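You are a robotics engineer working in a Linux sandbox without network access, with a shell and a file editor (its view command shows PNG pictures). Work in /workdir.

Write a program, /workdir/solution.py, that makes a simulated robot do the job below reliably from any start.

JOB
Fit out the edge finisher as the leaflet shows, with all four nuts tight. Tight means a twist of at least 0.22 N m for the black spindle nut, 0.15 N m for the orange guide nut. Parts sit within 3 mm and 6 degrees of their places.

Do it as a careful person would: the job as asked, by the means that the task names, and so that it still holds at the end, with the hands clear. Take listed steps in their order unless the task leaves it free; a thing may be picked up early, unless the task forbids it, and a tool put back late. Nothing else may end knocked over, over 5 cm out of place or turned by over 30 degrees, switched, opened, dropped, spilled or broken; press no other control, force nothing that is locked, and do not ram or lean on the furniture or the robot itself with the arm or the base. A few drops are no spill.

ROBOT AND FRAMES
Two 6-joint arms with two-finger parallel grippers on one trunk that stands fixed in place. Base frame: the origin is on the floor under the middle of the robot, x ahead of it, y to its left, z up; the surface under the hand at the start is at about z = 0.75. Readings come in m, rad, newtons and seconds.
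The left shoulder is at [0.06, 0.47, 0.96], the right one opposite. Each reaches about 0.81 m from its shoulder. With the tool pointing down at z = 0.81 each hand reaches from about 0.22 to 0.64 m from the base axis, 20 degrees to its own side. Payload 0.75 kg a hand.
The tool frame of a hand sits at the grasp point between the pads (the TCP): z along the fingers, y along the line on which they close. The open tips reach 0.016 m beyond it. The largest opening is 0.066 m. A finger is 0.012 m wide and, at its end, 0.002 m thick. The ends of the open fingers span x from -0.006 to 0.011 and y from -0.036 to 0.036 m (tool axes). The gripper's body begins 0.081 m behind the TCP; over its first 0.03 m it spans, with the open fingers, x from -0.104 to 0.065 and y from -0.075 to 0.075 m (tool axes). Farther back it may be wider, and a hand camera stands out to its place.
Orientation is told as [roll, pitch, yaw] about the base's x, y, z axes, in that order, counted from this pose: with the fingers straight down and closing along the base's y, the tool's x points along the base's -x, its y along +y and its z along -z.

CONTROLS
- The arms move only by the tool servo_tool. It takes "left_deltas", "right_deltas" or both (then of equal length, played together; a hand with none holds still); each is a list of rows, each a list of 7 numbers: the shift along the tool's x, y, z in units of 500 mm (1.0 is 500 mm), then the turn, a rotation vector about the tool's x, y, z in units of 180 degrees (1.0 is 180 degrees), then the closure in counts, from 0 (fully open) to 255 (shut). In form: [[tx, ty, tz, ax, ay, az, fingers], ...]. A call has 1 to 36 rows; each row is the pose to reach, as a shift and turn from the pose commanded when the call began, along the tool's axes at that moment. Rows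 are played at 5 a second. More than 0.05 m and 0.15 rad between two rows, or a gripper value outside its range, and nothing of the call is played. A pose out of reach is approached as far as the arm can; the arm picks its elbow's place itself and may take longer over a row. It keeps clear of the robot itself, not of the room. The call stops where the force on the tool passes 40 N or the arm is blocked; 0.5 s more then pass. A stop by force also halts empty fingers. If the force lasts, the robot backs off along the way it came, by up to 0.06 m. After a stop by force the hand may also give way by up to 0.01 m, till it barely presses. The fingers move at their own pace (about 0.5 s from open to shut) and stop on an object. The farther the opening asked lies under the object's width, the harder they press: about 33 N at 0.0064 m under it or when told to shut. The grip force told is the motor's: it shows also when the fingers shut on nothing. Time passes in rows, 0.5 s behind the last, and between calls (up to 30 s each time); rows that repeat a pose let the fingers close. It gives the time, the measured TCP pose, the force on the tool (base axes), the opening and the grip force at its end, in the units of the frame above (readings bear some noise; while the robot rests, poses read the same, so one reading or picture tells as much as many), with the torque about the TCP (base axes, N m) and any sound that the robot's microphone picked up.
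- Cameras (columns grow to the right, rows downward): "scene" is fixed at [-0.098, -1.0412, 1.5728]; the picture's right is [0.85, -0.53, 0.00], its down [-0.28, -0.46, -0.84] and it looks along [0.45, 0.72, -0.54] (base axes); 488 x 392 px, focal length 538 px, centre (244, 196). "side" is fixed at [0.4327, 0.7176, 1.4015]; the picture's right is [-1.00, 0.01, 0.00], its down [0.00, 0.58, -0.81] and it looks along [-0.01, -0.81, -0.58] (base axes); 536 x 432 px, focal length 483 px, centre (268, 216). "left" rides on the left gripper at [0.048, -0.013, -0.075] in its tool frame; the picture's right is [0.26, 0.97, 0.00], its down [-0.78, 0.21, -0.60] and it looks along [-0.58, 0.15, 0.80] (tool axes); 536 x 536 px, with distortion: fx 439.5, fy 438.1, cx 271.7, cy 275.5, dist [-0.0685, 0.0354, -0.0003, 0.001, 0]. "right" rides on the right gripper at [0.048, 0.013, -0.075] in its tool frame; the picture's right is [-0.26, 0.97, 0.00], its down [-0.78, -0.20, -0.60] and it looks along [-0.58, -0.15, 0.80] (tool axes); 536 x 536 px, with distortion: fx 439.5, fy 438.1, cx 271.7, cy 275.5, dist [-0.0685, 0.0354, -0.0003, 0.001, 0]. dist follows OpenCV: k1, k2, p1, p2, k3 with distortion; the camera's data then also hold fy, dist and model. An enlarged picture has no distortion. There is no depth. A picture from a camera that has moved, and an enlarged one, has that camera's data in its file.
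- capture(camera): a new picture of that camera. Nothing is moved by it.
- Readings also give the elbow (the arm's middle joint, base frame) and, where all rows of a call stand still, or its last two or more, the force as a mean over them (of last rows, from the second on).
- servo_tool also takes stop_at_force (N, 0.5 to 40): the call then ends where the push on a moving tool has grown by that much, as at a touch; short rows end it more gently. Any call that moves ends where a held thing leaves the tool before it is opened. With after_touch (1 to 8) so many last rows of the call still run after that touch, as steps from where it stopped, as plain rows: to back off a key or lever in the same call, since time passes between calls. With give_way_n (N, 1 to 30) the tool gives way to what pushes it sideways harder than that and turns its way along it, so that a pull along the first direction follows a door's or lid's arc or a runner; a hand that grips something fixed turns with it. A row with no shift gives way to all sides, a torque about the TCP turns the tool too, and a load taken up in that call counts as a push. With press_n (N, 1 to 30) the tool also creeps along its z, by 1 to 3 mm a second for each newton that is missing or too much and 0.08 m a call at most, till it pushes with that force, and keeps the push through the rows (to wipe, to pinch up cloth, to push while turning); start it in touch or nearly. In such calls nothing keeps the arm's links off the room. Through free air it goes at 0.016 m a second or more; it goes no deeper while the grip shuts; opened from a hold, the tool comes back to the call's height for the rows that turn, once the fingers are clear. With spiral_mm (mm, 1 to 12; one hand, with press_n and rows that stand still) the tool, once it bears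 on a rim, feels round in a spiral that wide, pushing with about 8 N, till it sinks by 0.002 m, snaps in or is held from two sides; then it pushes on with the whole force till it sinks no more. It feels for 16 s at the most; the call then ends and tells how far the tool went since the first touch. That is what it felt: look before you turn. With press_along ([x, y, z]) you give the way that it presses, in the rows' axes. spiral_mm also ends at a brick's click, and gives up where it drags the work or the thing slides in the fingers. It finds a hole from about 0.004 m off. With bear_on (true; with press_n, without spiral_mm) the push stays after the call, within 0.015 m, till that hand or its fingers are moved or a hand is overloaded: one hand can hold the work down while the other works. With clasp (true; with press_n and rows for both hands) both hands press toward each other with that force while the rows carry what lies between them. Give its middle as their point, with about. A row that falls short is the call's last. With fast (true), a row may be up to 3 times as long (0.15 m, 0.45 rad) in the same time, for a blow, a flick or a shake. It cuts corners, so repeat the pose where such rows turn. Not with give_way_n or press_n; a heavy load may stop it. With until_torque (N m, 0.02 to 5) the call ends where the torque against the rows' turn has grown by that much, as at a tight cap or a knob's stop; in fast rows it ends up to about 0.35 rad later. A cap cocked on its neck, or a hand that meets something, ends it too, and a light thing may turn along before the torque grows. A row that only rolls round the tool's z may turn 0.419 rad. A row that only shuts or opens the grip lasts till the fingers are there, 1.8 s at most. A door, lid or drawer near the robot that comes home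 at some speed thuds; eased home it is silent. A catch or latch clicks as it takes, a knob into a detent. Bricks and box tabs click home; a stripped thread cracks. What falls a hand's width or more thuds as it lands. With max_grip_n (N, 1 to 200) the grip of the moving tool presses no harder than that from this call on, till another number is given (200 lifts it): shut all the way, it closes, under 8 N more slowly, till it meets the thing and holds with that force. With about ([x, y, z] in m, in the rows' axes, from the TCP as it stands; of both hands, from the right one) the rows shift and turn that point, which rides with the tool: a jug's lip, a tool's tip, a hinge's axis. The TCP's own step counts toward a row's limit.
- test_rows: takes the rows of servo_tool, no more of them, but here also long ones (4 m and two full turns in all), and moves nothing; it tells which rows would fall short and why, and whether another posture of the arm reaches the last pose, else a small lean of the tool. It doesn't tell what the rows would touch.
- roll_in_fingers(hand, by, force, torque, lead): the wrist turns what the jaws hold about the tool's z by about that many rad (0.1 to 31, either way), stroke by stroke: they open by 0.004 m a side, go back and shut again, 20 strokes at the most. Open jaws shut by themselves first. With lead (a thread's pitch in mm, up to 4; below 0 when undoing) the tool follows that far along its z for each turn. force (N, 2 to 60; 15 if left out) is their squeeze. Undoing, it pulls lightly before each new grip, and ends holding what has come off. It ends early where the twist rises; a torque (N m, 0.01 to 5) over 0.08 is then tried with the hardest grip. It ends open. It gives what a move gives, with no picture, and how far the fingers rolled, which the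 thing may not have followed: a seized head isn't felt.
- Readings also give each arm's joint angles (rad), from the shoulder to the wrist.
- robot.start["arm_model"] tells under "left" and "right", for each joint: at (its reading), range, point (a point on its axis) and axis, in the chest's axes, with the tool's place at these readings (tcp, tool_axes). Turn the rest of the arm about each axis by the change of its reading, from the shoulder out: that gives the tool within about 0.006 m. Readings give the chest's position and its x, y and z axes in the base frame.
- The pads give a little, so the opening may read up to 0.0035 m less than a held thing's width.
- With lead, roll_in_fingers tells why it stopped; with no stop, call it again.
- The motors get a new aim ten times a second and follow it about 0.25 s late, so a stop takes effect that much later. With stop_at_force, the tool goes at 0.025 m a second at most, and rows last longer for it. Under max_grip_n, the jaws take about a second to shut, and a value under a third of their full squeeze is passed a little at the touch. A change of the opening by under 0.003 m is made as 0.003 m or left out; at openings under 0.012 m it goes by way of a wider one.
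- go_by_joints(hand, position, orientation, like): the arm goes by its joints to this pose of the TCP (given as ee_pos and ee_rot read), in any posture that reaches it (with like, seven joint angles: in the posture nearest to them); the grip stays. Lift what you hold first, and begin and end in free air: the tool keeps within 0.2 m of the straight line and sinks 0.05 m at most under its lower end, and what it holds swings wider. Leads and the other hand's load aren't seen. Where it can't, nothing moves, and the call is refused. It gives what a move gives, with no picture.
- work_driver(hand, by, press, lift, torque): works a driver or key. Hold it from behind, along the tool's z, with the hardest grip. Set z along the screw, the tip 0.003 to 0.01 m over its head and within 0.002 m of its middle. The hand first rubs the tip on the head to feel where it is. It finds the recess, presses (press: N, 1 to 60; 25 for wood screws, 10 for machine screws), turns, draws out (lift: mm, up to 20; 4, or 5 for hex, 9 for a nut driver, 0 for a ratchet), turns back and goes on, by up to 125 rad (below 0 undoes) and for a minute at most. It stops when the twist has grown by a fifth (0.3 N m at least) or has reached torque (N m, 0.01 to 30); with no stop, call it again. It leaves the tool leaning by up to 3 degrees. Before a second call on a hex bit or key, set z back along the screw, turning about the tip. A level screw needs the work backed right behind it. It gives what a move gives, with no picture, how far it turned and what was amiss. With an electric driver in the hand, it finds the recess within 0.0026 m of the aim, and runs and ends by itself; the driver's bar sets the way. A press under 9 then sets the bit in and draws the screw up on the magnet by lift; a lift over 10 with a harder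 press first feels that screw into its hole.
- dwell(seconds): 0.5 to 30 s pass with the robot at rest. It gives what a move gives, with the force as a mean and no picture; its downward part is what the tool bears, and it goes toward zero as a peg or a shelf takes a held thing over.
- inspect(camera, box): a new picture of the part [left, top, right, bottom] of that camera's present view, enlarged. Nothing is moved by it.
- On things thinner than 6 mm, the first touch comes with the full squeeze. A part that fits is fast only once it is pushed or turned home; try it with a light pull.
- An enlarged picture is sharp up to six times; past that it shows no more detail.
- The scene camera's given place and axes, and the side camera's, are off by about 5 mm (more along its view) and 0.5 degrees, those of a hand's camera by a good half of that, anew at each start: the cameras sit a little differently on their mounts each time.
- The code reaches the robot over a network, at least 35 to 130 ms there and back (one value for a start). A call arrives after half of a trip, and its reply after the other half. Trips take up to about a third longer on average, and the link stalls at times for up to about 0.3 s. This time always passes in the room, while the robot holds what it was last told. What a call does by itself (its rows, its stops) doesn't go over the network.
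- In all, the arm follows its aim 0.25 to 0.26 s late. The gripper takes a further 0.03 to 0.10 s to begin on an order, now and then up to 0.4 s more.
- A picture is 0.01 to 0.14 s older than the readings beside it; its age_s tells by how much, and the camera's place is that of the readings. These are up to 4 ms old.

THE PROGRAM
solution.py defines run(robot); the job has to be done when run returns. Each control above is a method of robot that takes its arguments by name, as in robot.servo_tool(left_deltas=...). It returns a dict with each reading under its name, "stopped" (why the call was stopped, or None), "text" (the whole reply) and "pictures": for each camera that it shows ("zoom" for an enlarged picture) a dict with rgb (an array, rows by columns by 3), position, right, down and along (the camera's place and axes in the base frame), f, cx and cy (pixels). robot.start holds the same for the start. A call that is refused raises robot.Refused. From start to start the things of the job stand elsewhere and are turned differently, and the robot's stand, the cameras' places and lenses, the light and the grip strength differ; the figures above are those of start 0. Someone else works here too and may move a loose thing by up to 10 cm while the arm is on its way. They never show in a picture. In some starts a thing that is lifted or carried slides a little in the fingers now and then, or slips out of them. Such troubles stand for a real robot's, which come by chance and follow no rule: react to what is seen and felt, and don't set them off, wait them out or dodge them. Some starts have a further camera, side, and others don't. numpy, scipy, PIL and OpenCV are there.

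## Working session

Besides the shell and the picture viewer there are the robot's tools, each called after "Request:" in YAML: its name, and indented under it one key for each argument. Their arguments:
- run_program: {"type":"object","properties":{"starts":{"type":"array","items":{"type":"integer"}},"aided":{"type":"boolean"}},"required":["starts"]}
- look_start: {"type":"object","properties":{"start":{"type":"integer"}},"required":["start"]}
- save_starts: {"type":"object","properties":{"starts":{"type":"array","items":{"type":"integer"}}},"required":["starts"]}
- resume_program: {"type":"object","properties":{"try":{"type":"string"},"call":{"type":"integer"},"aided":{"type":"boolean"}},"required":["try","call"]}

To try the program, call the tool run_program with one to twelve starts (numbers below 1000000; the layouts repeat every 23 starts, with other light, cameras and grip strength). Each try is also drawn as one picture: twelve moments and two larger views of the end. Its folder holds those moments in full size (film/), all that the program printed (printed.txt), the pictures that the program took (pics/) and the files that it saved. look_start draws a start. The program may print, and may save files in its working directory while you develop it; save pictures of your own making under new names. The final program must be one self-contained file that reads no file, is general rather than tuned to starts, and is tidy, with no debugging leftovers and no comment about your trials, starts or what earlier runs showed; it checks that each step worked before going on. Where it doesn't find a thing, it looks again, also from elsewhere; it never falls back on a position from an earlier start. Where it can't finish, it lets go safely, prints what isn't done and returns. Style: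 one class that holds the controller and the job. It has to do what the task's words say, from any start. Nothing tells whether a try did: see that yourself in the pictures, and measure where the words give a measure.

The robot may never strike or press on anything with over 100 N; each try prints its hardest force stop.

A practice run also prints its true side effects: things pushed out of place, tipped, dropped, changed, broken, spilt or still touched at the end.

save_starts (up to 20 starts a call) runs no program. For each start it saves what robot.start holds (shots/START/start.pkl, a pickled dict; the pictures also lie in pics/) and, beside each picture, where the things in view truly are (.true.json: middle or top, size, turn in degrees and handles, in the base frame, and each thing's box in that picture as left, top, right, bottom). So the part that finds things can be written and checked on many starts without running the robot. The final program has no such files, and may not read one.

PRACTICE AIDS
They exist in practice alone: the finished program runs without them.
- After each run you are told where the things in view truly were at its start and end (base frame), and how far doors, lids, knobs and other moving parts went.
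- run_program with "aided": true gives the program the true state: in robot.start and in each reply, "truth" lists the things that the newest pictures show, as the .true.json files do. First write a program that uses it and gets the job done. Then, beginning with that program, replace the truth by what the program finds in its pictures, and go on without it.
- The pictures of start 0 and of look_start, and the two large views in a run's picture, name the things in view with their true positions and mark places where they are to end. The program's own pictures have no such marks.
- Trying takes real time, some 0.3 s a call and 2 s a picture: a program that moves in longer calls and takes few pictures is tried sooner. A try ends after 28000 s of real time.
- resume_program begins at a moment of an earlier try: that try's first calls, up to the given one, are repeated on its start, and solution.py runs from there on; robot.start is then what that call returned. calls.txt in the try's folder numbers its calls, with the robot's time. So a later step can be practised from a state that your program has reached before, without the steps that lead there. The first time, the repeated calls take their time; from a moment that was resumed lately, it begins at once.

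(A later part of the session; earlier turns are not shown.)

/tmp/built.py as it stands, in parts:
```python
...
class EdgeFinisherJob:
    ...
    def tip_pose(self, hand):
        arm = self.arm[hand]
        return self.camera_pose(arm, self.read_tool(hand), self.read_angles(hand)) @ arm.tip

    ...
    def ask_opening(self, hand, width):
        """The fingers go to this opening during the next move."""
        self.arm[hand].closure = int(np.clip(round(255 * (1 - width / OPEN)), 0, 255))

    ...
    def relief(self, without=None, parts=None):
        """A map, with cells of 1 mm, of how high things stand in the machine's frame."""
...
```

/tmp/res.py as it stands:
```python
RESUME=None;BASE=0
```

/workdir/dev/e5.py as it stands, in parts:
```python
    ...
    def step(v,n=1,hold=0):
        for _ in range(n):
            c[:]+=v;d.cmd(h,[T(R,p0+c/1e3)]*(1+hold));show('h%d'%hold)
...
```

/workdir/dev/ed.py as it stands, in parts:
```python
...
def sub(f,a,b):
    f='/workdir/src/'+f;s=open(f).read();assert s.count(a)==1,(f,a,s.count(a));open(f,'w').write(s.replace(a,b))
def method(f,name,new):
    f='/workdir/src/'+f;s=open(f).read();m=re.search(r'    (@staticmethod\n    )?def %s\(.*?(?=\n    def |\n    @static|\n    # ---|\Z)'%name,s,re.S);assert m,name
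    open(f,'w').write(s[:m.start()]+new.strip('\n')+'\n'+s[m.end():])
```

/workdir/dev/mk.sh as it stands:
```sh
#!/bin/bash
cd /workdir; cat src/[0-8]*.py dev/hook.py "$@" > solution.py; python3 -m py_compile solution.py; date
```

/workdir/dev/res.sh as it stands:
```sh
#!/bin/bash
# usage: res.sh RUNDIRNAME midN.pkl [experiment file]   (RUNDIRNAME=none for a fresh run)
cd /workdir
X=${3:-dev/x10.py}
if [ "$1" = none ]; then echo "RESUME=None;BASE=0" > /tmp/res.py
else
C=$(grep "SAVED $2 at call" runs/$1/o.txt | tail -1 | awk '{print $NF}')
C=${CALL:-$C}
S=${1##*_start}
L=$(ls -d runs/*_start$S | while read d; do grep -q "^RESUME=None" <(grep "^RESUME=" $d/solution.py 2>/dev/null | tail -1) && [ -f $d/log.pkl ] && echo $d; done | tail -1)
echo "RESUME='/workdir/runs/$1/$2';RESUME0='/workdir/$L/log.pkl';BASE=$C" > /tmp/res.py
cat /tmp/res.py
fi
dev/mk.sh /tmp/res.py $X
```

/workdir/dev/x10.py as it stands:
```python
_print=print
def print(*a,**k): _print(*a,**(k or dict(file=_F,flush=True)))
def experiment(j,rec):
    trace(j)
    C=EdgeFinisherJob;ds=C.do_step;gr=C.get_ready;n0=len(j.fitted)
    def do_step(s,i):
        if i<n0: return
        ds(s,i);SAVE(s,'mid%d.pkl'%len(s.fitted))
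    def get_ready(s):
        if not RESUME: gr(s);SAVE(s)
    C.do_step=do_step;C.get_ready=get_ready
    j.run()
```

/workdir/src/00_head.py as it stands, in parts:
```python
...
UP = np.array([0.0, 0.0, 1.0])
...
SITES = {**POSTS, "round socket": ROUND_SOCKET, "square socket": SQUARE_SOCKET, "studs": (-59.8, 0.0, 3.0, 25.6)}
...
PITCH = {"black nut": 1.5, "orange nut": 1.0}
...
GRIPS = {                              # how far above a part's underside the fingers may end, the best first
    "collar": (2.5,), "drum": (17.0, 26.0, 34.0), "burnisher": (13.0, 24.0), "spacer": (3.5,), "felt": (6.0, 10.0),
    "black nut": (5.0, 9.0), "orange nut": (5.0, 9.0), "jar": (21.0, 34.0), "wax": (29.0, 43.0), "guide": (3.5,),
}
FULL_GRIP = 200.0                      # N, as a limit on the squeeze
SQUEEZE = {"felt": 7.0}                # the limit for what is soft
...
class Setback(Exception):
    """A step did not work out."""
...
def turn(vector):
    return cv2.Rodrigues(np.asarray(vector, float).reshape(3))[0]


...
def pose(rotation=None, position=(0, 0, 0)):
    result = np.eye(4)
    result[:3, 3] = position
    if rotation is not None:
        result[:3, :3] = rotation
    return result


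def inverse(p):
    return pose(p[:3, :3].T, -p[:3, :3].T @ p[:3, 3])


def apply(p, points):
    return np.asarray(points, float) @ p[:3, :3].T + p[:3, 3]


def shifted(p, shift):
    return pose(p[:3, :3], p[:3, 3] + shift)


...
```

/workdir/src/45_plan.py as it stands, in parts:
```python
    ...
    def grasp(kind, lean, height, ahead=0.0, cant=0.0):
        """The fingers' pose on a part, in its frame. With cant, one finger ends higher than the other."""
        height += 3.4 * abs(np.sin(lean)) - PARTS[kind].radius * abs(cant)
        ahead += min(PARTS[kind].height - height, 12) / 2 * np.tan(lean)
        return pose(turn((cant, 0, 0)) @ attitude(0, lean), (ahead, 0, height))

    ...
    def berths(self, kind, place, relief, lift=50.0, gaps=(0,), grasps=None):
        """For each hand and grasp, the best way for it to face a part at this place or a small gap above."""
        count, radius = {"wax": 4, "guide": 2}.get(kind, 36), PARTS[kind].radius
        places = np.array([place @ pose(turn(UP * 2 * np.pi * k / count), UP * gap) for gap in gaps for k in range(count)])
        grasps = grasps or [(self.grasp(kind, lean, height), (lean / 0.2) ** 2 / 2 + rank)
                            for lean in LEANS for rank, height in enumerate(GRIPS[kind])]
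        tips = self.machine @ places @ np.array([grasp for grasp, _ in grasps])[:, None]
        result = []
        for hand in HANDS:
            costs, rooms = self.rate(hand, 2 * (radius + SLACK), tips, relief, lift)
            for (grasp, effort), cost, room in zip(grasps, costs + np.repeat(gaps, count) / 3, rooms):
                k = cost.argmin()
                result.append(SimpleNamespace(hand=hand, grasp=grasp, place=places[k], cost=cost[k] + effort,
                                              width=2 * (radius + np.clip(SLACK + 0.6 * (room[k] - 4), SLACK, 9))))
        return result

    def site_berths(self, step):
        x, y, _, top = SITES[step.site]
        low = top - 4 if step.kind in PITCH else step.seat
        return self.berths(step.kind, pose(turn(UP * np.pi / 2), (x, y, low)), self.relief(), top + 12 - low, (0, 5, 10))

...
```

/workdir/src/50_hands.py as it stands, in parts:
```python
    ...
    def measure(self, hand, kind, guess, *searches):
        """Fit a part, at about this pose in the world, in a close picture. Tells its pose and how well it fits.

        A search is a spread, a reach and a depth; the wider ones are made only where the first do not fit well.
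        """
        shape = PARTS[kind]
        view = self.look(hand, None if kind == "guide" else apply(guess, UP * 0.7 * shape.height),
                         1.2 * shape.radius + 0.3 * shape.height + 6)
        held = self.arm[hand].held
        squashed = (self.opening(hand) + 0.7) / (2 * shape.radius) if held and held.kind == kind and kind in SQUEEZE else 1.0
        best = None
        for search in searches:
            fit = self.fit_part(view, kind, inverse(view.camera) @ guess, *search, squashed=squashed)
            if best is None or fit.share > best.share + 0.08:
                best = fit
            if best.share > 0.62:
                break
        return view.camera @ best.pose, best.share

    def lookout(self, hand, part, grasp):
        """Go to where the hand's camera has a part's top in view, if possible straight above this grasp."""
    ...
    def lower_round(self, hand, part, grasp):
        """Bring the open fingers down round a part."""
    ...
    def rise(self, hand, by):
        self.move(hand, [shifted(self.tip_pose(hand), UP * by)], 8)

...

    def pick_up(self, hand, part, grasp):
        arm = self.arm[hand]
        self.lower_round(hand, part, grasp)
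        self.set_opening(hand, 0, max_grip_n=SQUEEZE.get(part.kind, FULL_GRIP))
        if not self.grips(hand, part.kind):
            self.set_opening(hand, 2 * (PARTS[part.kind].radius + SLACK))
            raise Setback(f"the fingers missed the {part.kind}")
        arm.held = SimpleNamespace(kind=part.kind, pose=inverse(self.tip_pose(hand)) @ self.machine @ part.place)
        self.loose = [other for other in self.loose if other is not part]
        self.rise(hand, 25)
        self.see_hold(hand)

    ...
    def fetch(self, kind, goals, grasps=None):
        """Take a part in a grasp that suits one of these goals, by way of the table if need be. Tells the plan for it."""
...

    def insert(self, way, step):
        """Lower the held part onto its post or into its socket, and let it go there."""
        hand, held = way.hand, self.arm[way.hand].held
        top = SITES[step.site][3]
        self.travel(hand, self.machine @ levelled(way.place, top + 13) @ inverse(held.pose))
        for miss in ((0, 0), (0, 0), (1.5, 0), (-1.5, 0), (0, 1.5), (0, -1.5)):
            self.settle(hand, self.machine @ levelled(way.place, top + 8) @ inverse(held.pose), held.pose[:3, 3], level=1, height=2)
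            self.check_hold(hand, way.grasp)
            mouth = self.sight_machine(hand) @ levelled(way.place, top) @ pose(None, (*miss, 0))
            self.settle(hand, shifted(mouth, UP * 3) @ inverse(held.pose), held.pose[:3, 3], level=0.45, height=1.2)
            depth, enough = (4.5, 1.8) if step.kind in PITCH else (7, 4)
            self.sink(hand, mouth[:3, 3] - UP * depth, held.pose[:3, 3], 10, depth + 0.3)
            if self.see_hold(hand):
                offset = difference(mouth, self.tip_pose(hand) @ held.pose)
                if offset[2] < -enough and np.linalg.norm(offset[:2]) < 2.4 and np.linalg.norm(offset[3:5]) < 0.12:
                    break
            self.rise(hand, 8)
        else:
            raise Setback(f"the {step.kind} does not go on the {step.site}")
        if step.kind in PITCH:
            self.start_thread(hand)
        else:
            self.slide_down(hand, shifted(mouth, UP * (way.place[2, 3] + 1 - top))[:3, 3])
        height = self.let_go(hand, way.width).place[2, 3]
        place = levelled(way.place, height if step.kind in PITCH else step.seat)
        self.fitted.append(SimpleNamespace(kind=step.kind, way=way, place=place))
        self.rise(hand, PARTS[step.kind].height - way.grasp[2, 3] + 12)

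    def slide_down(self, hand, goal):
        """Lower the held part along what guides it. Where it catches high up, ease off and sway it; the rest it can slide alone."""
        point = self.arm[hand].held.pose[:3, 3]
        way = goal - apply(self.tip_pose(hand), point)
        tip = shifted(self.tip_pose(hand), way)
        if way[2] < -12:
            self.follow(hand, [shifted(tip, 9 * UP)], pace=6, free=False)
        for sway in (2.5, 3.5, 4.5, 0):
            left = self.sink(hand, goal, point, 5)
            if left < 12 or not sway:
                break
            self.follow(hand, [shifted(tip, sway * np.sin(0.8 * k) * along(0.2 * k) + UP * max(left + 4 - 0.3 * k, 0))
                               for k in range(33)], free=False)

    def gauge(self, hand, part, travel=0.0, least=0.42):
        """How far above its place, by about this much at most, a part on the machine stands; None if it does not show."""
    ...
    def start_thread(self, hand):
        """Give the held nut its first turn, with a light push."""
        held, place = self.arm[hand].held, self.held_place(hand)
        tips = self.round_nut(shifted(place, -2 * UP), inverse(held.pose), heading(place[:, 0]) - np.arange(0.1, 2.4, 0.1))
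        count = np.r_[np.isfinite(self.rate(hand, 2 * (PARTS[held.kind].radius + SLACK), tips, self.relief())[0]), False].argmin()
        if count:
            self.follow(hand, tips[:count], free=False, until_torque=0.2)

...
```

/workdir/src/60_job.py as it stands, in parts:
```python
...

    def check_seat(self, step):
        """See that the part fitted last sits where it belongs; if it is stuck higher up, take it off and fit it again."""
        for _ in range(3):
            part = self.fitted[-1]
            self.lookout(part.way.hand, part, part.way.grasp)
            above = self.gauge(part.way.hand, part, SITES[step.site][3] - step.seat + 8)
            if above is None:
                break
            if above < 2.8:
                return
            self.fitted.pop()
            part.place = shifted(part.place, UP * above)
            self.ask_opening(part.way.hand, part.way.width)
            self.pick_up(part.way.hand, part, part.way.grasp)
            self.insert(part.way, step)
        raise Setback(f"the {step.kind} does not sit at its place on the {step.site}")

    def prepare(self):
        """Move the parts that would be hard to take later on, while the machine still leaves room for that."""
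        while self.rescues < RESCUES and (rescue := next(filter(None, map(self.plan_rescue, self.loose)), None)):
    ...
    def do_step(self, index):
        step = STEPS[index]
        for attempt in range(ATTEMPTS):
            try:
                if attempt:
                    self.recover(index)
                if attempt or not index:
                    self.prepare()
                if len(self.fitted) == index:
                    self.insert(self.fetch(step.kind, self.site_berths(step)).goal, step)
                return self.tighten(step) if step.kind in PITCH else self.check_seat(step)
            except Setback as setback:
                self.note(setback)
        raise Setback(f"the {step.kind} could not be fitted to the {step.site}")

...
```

View /workdir/v/a.png

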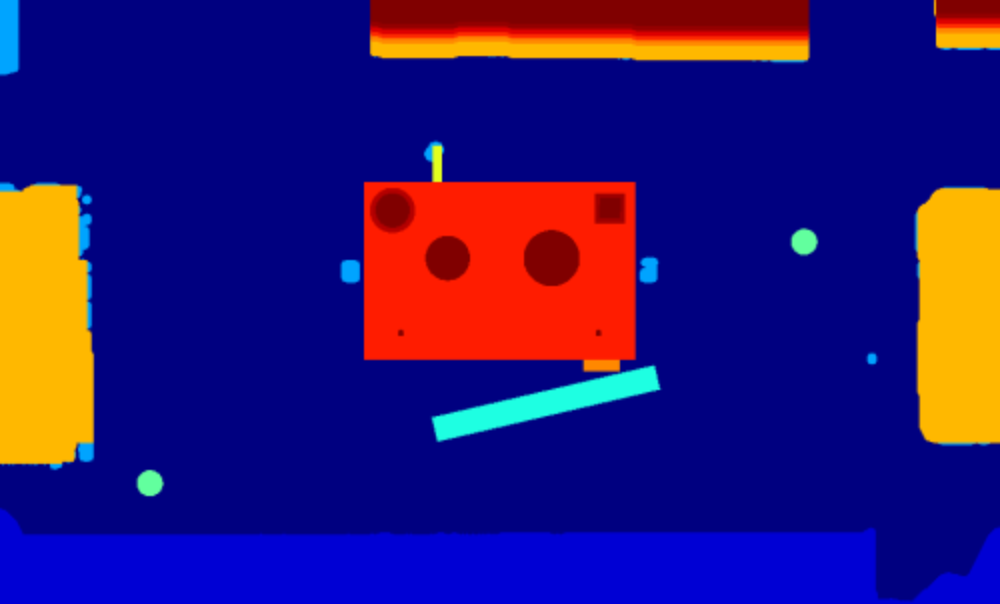

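```bash
cd /workdir/dev; cat ed.py; cat > e_tmp.py <<'E'
from ed import *
sub('00_head.py','''FULL_GRIP = 200.0 ''','''OFF_MIDDLE = {"guide": (0, 15, -15, 30, -30)}     # and how far ahead of its middle
FULL_GRIP = 200.0 ''')
sub('45_plan.py','''        grasps = grasps or [(self.grasp(kind, lean, height), (lean / 0.2) ** 2 / 2 + rank)
                            for lean in LEANS for rank, height in enumerate(GRIPS[kind])]''','''        grasps = grasps or [(self.grasp(kind, lean, height, ahead), (lean / 0.2) ** 2 / 2 + rank + abs(ahead) / 15)
                            for lean in LEANS for rank, height in enumerate(GRIPS[kind]) for ahead in OFF_MIDDLE.get(kind, [0])]''')
sub('45_plan.py','''        return self.berths(step.kind, pose(turn(UP * np.pi / 2), (x, y, low)), self.relief(), top + 12 - low, (0, 5, 10))''',
'''        gaps = (0,) if step.kind == "guide" else (0, 5, 10)
        return self.berths(step.kind, pose(turn(UP * np.pi / 2), (x, y, low)), self.relief(), top + 12 - low, gaps)''')
sub('50_hands.py','''            if best.share > 0.62:''','''            if best.share > (0.78 if kind == "guide" else 0.62):''')
sub('50_hands.py','''    def pick_up(self, hand, part, grasp):
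        arm = self.arm[hand]
        self.lower_round(hand, part, grasp)''','''    def grip(self, hand, part, grasp):
        self.lower_round(hand, part, grasp)''')
sub('50_hands.py','''        arm.held = SimpleNamespace(kind=part.kind, pose=inverse(self.tip_pose(hand)) @ self.machine @ part.place)
        self.loose = [other for other in self.loose if other is not part]
        self.rise(hand, 25)''','''        self.arm[hand].held = SimpleNamespace(kind=part.kind, pose=inverse(self.tip_pose(hand)) @ self.machine @ part.place)

    def pick_up(self, hand, part, grasp):
        self.grip(hand, part, grasp)
        self.loose = [other for other in self.loose if other is not part]
        self.rise(hand, 25)''')
sub('50_hands.py','''    def insert(self, way, step):
        """Lower the held part onto its post or into its socket, and let it go there."""''','''    def enter(self, way, step):
        """Lower the held part a little way onto its post or into its socket. Tells a point on the axis of that."""''')
sub('50_hands.py','''                    break
            self.rise(hand, 8)
        else:
            raise Setback(f"the {step.kind} does not go on the {step.site}")
        if step.kind in PITCH:
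            self.start_thread(hand)
        else:
            self.slide_down(hand, shifted(mouth, UP * (way.place[2, 3] + 1 - top))[:3, 3])''','''                    return mouth[:3, 3]
            self.rise(hand, 8)
        raise Setback(f"the {step.kind} does not go on the {step.site}")

    def bring_home(self, way, step, axis):
        """Take the held part, which has entered its site, the rest of the way, and let it go there."""
        hand = way.hand
        if step.kind in PITCH:
            self.start_thread(hand)
        else:
            self.slide_down(hand, np.r_[axis[:2], apply(self.machine, way.place[:3, 3])[2] + 1])''')
sub('50_hands.py','''        """Lower the held part along what guides it. Where it catches high up, ease off and sway it; the rest it can slide alone."""
        point = self.arm[hand].held.pose[:3, 3]
''','''        """Lower the held part along what guides it. Where it catches, ease off and sway it; a round part slides the last bit alone."""
        held = self.arm[hand].held
        point, near = held.pose[:3, 3], 2.5 if held.kind == "guide" else 12
''')
sub('50_hands.py','if left < 12 or not sway:','if left < near or not sway:')
method('60_job.py','check_seat','''    def check_seat(self, step):
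        """See that the part fitted last sits where it belongs. If it is stuck higher up, work it down, or else fit it anew."""
        top = SITES[step.site][3]
        for attempt in range(4):
            part, way = self.fitted[-1], self.fitted[-1].way
            self.lookout(way.hand, part, way.grasp)
            above = self.gauge(way.hand, part, top - step.seat + 8)
            if above is None:
                break
            if above < 2.8:
                return
            self.fitted.pop()
            part.place = shifted(part.place, UP * above)
            self.ask_opening(way.hand, way.width)
            self.grip(way.hand, part, way.grasp)
            entered = attempt < 2 and part.place[2, 3] < top - 4
            self.bring_home(way, step, apply(self.machine, way.place[:3, 3]) if entered else self.enter(way, step))
        raise Setback(f"the {step.kind} does not sit at its place on the {step.site}")
''')
sub('60_job.py','''                    self.insert(self.fetch(step.kind, self.site_berths(step)).goal, step)''','''                    way = self.fetch(step.kind, self.site_berths(step)).goal
                    self.bring_home(way, step, self.enter(way, step))''')
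E
python3 e_tmp.py; cd ..; grep -n "insert" src/*.py dev/hook.py; dev/res.sh 053_start35 mid12.pkl
```

```text
import re
def sub(f,a,b):
    f='/workdir/src/'+f;s=open(f).read();assert s.count(a)==1,(f,a,s.count(a));open(f,'w').write(s.replace(a,b))
def method(f,name,new):
    f='/workdir/src/'+f;s=open(f).read();m=re.search(r'    (@staticmethod\n    )?def %s\(.*?(?=\n    def |\n    @static|\n    # ---|\Z)'%name,s,re.S);assert m,name
    open(f,'w').write(s[:m.start()]+new.strip('\n')+'\n'+s[m.end():])
RESUME='/workdir/runs/053_start35/mid12.pkl';RESUME0='/workdir/runs/053_start35/log.pkl';BASE=1066
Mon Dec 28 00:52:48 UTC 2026
```

Request:
resume_program:
  try: "053_start35"
  call: 1066
  aided: true

```text
start 35: the program ran to its end; ended at 2301 s after 389 calls; force stops 0; side effects: none; picture: runs/054_start35/film.png
truly, at the start (base frame, m): steel collar middle [0.625, 0.288, 0.754], turned -70.0 degrees; sanding drum middle [0.45, 0.253, 0.771], turned 144.0 degrees; steel collar middle [0.306, 0.115, 0.754], turned 100.0 degrees; steel collar middle [0.61, -0.319, 0.754], turned -178.0 degrees; grooved burnisher middle [0.402, -0.337, 0.766], turned -66.0 degrees; brass spacer middle [0.265, -0.335, 0.756], turned -134.0 degrees; felt buff middle [0.548, -0.217, 0.759], turned -4.0 degrees; steel collar middle [0.364, -0.254, 0.754], turned 6.0 degrees; strap guide middle [0.367, -0.084, 0.756], turned 103.0 degrees; beeswax stick middle [0.616, -0.266, 0.777], turned -165.0 degrees; little gum jar middle [0.655, 0.192, 0.77], turned 18.0 degrees; black spindle nut middle [0.63, 0.09, 0.758], turned 69.0 degrees; orange guide nut middle [0.293, 0.296, 0.758], turned -22.0 degrees; black spindle nut middle [0.276, -0.137,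 0.758], turned 74.0 degrees; orange guide nut middle [0.523, -0.332, 0.758], turned 10.0 degrees
truly, at the end (base frame, m): steel collar middle [0.507, 0.011, 0.806], turned -96.0 degrees; sanding drum middle [0.507, 0.011, 0.832], turned 164.0 degrees; steel collar middle [0.507, 0.01, 0.857], turned 148.0 degrees; steel collar middle [0.507, -0.09, 0.806], turned -148.0 degrees; grooved burnisher middle [0.507, -0.09, 0.827], turned -85.0 degrees; brass spacer middle [0.507, -0.09, 0.849], turned 167.0 degrees; felt buff middle [0.507, -0.09, 0.864], turned -24.0 degrees; steel collar middle [0.507, -0.09, 0.877], turned -35.0 degrees; strap guide middle [0.436, -0.041, 0.808], turned 90.0 degrees; beeswax stick middle [0.556, -0.145, 0.829], turned -180.0 degrees; little gum jar middle [0.553, 0.064, 0.822], turned -2.0 degrees; black spindle nut middle [0.507, 0.01, 0.87], turned -8.0 degrees; orange guide nut middle [0.435, 0.055, 0.822], turned -65.0 degrees; black spindle nut middle [0.507, -0.09, 0.89], turned -92.0 degrees; orange guide nut middle [0.435, -0.135, 0.822], turned 1.0 degrees; scrap tray middle [0.445, -0.483, 0.763], turned -90.0 degrees
```

```bash
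cd /workdir; head -24 runs/054_start35/o.txt | cut -c1-170; dev/res.sh 051_start34 mid12.pkl; cp solution.py /tmp/s34.py
```

```text
#1066 PLAN guide left lean 0.30 z 4.5 from [-127.  -44.] yaw -1.34 w 39 c 3.2 to [-60.   0.   0.] yaw -1.57 c 5.2 
#1072    locate d [ 2.1 -1.4  0.1] [ 0.   0.  -0.1] share 0.86 at [-128.3  -46.9  -51.9] tilt [-0. -0.] w 39.8 ([0.367, -0.084, 0.756], 103.0, 0)
#1083    see_hold d [-3.  -0.2  1.6] [ 0.  -0.3 -0. ] share 0.88 at [-126.8  -45.1  -25.7] tilt [-0.4  0.6] w 23.0 ([0.369, -0.085, 0.782], 103.0, 1)
#1089    see_hold d [ 0.  -0.1 -0.3] [ 0.  -0.2 -0. ] share 0.85 at [-59.5  -0.7  34.1] tilt [ 0.3 -0.3] w 23.0 ([0.436, -0.041, 0.842], 90.0, 1)
#1091    sight [0. 0. 0.] [0. 0. 0.]
#1097    sink left 0.4 in 4 F [1.0, 0.0, 3.0] [-60.2  -0.2  19. ]
#1099    see_hold d [ 0.2 -0.  -0.4] [0.  0.1 0. ] share 0.85 at [-60.2  -0.4  18.6] tilt [ 0.2 -0.4] w 23.0 ([0.436, -0.041, 0.827], 90.0, 1)
#1103    !! force left [-16.2, 19.2, 10.0]
#1104    !! force left [-17.8, 19.5, 11.2]
#1104    sink left 6.5 in 4 F [-18.0, 20.0, 11.0] [-59.6  -0.8   7.5]
#1108    !! force left [-15.9, 19.8, 9.2]
#1108    sink left 1.9 in 3 F [-16.0, 20.0, 9.0] [-60.   -0.2   2.9]
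#1108    let go at [-60.   -0.2   2.9] tilt [ 0.3 -0.6] F [-16.0, 20.0, 9.0]
#1114    gauge d [ 1.2 -0.7  4.2] [-0.  -2.2 -0. ] share 0.85 at [-60.5  -1.2   4.2] tilt [0.  2.2] w 34.3 ([0.436, -0.04, 0.812], 90.0, 2)
#1123    sink left 0.8 in 3 F [3.0, -3.0, 5.0] [-59.4  -0.3   1.8]
#1123    let go at [-59.4  -0.3   1.8] tilt [-0.2  0.2] F [3.0, -3.0, 5.0]
#1129    gauge d [ 0.7 -0.7 -0.1] [-0.  -0.1 -0.1] share 0.85 at [-60.5  -0.7  -0.1] tilt [0.  0.1] w 34.3 ([0.436, -0.041, 0.808], 90.0, 0)
SAVED mid13.pkl at call 1129
#1129 PLAN orange nut left lean 0.00 z 5.0 from [-204.  336.] yaw -0.70 w 43 c 0.0 to [-60.  95.  22.] yaw -0.87 c 0.3 
#1134    locate d [ 0.5 -1.9 -0. ] [-0.  0. -0.] share 0.81 at [-205.   334.5  -52. ] tilt [ 0. -0.] w 43.3 ([0.293, 0.296, 0.758], -22.0, 0)
#1141    see_hold d [0.1 1.2 0.1] [ 0.7  0.1 -0. ] share 0.74 at [-202.8  334.   -27.1] tilt [-0.4 -0.5] w 23.4 ([0.295, 0.295, 0.783], -23.0, 1)
#1148    see_hold d [ 0.   0.  -0.4] [-0.1 -0.3  0. ] share 0.76 at [-59.6  94.9  33.7] tilt [0.1 0.4] w 23.4 ([0.436, 0.055, 0.844], -33.0, 0)
#1150    sight [-1.42  0.01 -0.56] [0.   0.01 0.05]
#1155    sink left -1.2 in 3 F [-8.0, 9.0, 0.0] [-60.8  95.3  19.4]
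RESUME='/workdir/runs/051_start34/mid12.pkl';RESUME0='/workdir/runs/051_start34/log.pkl';BASE=1029
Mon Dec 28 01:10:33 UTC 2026
```

```bash
cd /workdir; grep -l "slipped out\|leaves the tool\|left the\|thud" runs/*/o.txt runs/*/printed.txt 2>/dev/null | cut -d/ -f2 | sort -u | tr '\n' ' '; echo; grep -H "Setback" runs/04[4-9]*/o.txt runs/05*/o.txt runs/052*/printed.txt 2>/dev/null | sed 's/.*Setback: //' | sort | uniq -c | sort -rn
```

```text
038_start4 044_start2 046_start10 047_start12 047_start13 050_start15 050_start8 
     18 there is no room to take the collar to its place.
     14 the felt does not sit at its place on the long spindle.
     12 there is no room to take the spacer to its place.
     12 no drum is to be seen.
     10 the collar is no longer where it was.
      8 the right arm did not get where it was sent (out of reach).
      6 the wax is no longer where it was.
      5 there is no room to take the jar to where it is needed.
      5 the jar is no longer where it was.
      4 there is no room to set the orange nut down.
      3 there is no room to take the guide to where it is needed.
      3 the left arm did not get where it was sent (stopped in row 5 (left hand): the held thing left the tool; the commanded pose is now the measured one).
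      2 there is no room to take the collar to where it is needed.
      2 the wax does not sit at its place on the square socket.
      2 the orange nut is no longer where it was.
      2 the left arm did not get where it was sent (blocked).
      2 the guide does not sit at its place on the studs.
      2 the fingers do not get down round the felt.
      2 the felt is no longer where it was.
      2 the drum is no longer where it was.
      2 it does not show how the felt sits in the fingers.
      1 the spacer is no longer where it was.
      1 the right arm did not get where it was sent (stopped in row 7 (right hand): the held thing left the tool; the commanded pose is now the measured one).
      1 the right arm did not get where it was sent (stopped in row 4 (right hand): the held thing left the tool; the commanded pose is now the measured one).
      1 the right arm did not get where it was sent (stopped in row 1 (right hand): the held thing left the tool; the commanded pose is now the measured one).
      1 the right arm did not get where it was sent (right hand out of reach, approached as far as the arm can).
      1 the orange nut does not sit well in the fingers.
      1 the orange nut does not show on its thread.
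      1 the left arm did not get where it was sent (out of reach).
      1 the guide is no longer where it was.
      1 the guide does not sit well in the fingers.
      1 the felt does not sit well in the fingers.
      1 the burnisher is no longer where it was.
```

```bash
cd /workdir; for f in $(grep -l "slipped out\|thud\|left the" runs/04*/o.txt runs/05*/o.txt); do echo == $f; grep -B4 -A1 "slipped out\|thud\|left the" $f | cut -c1-175 | head -12; done 2>/dev/null | head -90
```

```text
== runs/044_start2/o.txt
SAVED mid12.pkl at call 1221
#1221 PLAN guide studs right lean 0.00 z 3.5 from [-134.    4.] yaw 1.40 w 36 c 1.0 to [-60.   0.   0.] yaw 1.57 c 1.7 
#1225    locate d [1.2 0.3 0.1] [-0.1  0.1  0. ] share 0.88 at [-134.3    4.8  -51.9] tilt [-0.   0.1] w 36.1 ([0.361, -0.036, 0.756], -100.0, 0)
#1233    check_hold d [-0.5 -0.5  0.8] [-0.2  0.1 -0. ] share 0.88 at [-133.     4.2  -26.1] tilt [-0.3 -0. ] w 23.0 ([0.362, -0.036, 0.781], -100.0, 0)
#1234    !! stopped in row 4 (right hand): the held thing left the tool; the commanded pose is now the measured one None
Setback: the right arm did not get where it was sent (stopped in row 4 (right hand): the held thing left the tool; the commanded pose is now the measured one).
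#1248    follow off move [ 5.  -9.3 -3.2] q2 0.47
== runs/046_start10/o.txt
#601    gauge d [-0.5  0.2  0.2] [0.1 0.  0. ] share 0.63 at [ 11.7 -50.2  53.2] tilt [ 0. -0.] w 65.9 ([0.507, -0.09, 0.864], -151.0, 0)
SAVED mid8.pkl at call 601
#601 PLAN collar short spindle left lean 0.40 z 3.8 from [-154.  323.] yaw -1.92 w 50 c 2.9 to [12. 50. 51.] yaw -0.87 c 2.2 
#607    locate d [ 1.  -1.1 -0.1] [-0.  0.  0.] share 0.82 at [-155.3  322.2  -52.1] tilt [-0. -0.] w 50.0 ([0.342, 0.283, 0.754], -97.0, 0)
#615    !! stopped in row 5 (left hand): the held thing left the tool; the commanded pose is now the measured one None
Setback: the left arm did not get where it was sent (stopped in row 5 (left hand): the held thing left the tool; the commanded pose is now the measured one).
#622    gauge d [ 2.  -0.2 -3.6] [-0.2  0.2  0. ] share 0.13 at [13.3 48.3 47.4] tilt [0.3 0. ] w 7.9 ([0.507, 0.011, 0.806], -62.0, 0)
== runs/047_start12/o.txt
SAVED mid6.pkl at call 428
#428 PLAN spacer long spindle right lean 0.20 z 4.2 from [-231. -296.] yaw -1.40 w 40 c 2.0 to [ 12. -50.  41.] yaw 0.70 c 0.7 
#433    locate d [-0.7  0.8  0.2] [-0.  -0.1  0. ] share 0.84 at [-230.  -294.8  -51.8] tilt [0.  0.1] w 39.9 
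#441    see_hold d [-0.9  0.6  0.7] [-0.2 -0.1  0. ] share 0.85 at [-229.1 -291.9  -25.9] tilt [ 0.  -0.1] w 20.7 
#443    !! stopped in row 7 (right hand): the held thing left the tool; the commanded pose is now the measured one None
Setback: the right arm did not get where it was sent (stopped in row 7 (right hand): the held thing left the tool; the commanded pose is now the measured one).
#450    gauge d [-0.7  0.7 -0.9] [ 0. -0.  0.] share 0.09 at [ 11.2 -49.9  40.1] tilt [ 0. -0.] w 8.0 
== runs/047_start13/o.txt
SAVED mid2.pkl at call 205
#205 PLAN collar short spindle left lean 0.10 z 2.8 from [-136.  105.] yaw -0.87 w 47 c 0.1 to [12. 50.  0.] yaw -0.70 c 0.2 
#211    locate d [0.3 0.4 0.4] [ 0.  -0.1  0. ] share 0.73 at [-135.2  105.2  -51.6] tilt [-0.1  0.1] w 47.5 
#218    see_hold d [0.3 0.7 1.2] [-0.   0.5  0. ] share 0.85 at [-134.   105.6  -26.5] tilt [ 0.4 -0.5] w 30.8 
#219    !! stopped in row 5 (left hand): the held thing left the tool; the commanded pose is now the measured one None
Setback: the left arm did not get where it was sent (stopped in row 5 (left hand): the held thing left the tool; the commanded pose is now the measured one).
#226    gauge d [-2.2 -0.8  4. ] [ 0.1 -0.1 -0. ] share 0.07 at [ 9.9 50.8  4. ] tilt [-0.2  0. ] w 7.9 
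== runs/050_start15/o.txt
#1042       stroke Tz -0.53 T [-0.03, 0.16, 0.58] F [10.0, 9.0, 0.0] yaw 1.57 w 32.8
SAVED mid12.pkl at call 1044
#1044 PLAN guide left lean 0.10 z 3.8 from [-141.   89.] yaw -1.57 w 42 c 0.3 to [-60.   0.   0.] yaw -1.57 c 0.3 
#1050    locate d [ 1.2 -0.5  0.1] [ 0.  -0.1  0. ] share 0.87 at [-141.1   87.3  -51.9] tilt [-0.   0.1] w 41.5 ([0.305, 0.099, 0.756], -90.0, 0)
#1055    !! stopped in row 5 (left hand): the held thing left the tool; the commanded pose is now the measured one None
Setback: the left arm did not get where it was sent (stopped in row 5 (left hand): the held thing left the tool; the commanded pose is now the measured one).
#1062    gauge d [-0.  -8.1 12.1] [ 0.1 -0.  -0.1] share 0.23 at [-67.9   0.   12.1] tilt [-0.1  0. ] w 8.0 ([0.305, 0.099, 0.756], -90.0, 0)
== runs/050_start8/o.txt
SAVED mid6.pkl at call 552
#552 PLAN spacer right lean 0.40 z 4.8 from [  79. -217.] yaw 0.52 w 40 c 2.0 to [ 12. -50.  41.] yaw 0.87 c 3.0 
#557    locate d [-1.1  0.5 -0.1] [-0.   0.1  0. ] share 0.86 at [  77.3 -217.2  -52.1] tilt [0.1 0.1] w 39.9 ([0.571, -0.158, 0.756], -10.0, 0)
#566    see_hold d [-10.7   9.4   6.5] [ 0.8 -1.1 -0. ] share 0.10 at [  63.4 -214.   -20.8] tilt [-0.5 -1.1] w 0.0 ([0.573, -0.162, 0.756], -17.0, 0)
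#567    !! stopped in row 1 (right hand): the held thing left the tool; the commanded pose is now the measured one None
Setback: the right arm did not get where it was sent (stopped in row 1 (right hand): the held thing left the tool; the commanded pose is now the measured one).
#574    gauge d [1.2 0.4 1. ] [ 0.2  0.  -0. ] share 0.10 at [ 13.3 -50.7  42. ] tilt [-0.1 -0.2] w 61.1 ([0.573, -0.162, 0.756], -17.0, 0)
```

```bash
cd /workdir; dev/res.sh none x; cat dev/verdict.py
```

```text
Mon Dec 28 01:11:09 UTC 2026
"""paste-free check: reads printed.txt / o.txt of a run"""
import glob,sys,re,os
for d in sorted(glob.glob(f'/workdir/runs/{sys.argv[1]}_start*'),key=lambda d:int(d.split('start')[-1])):
    f=d+'/o.txt' if os.path.exists(d+'/o.txt') else d+'/printed.txt'
    L=[l.strip() for l in open(f) if re.search(r'Setback|Stopped|Trace|!!|fitted out|could not|Error',l)]
    print(d.split('start')[-1],'OK' if any('fitted out' in l for l in L) else 'FAIL',' | '.join(l.replace('Setback: ','')[:70] for l in L if 'fitted out' not in l))
```

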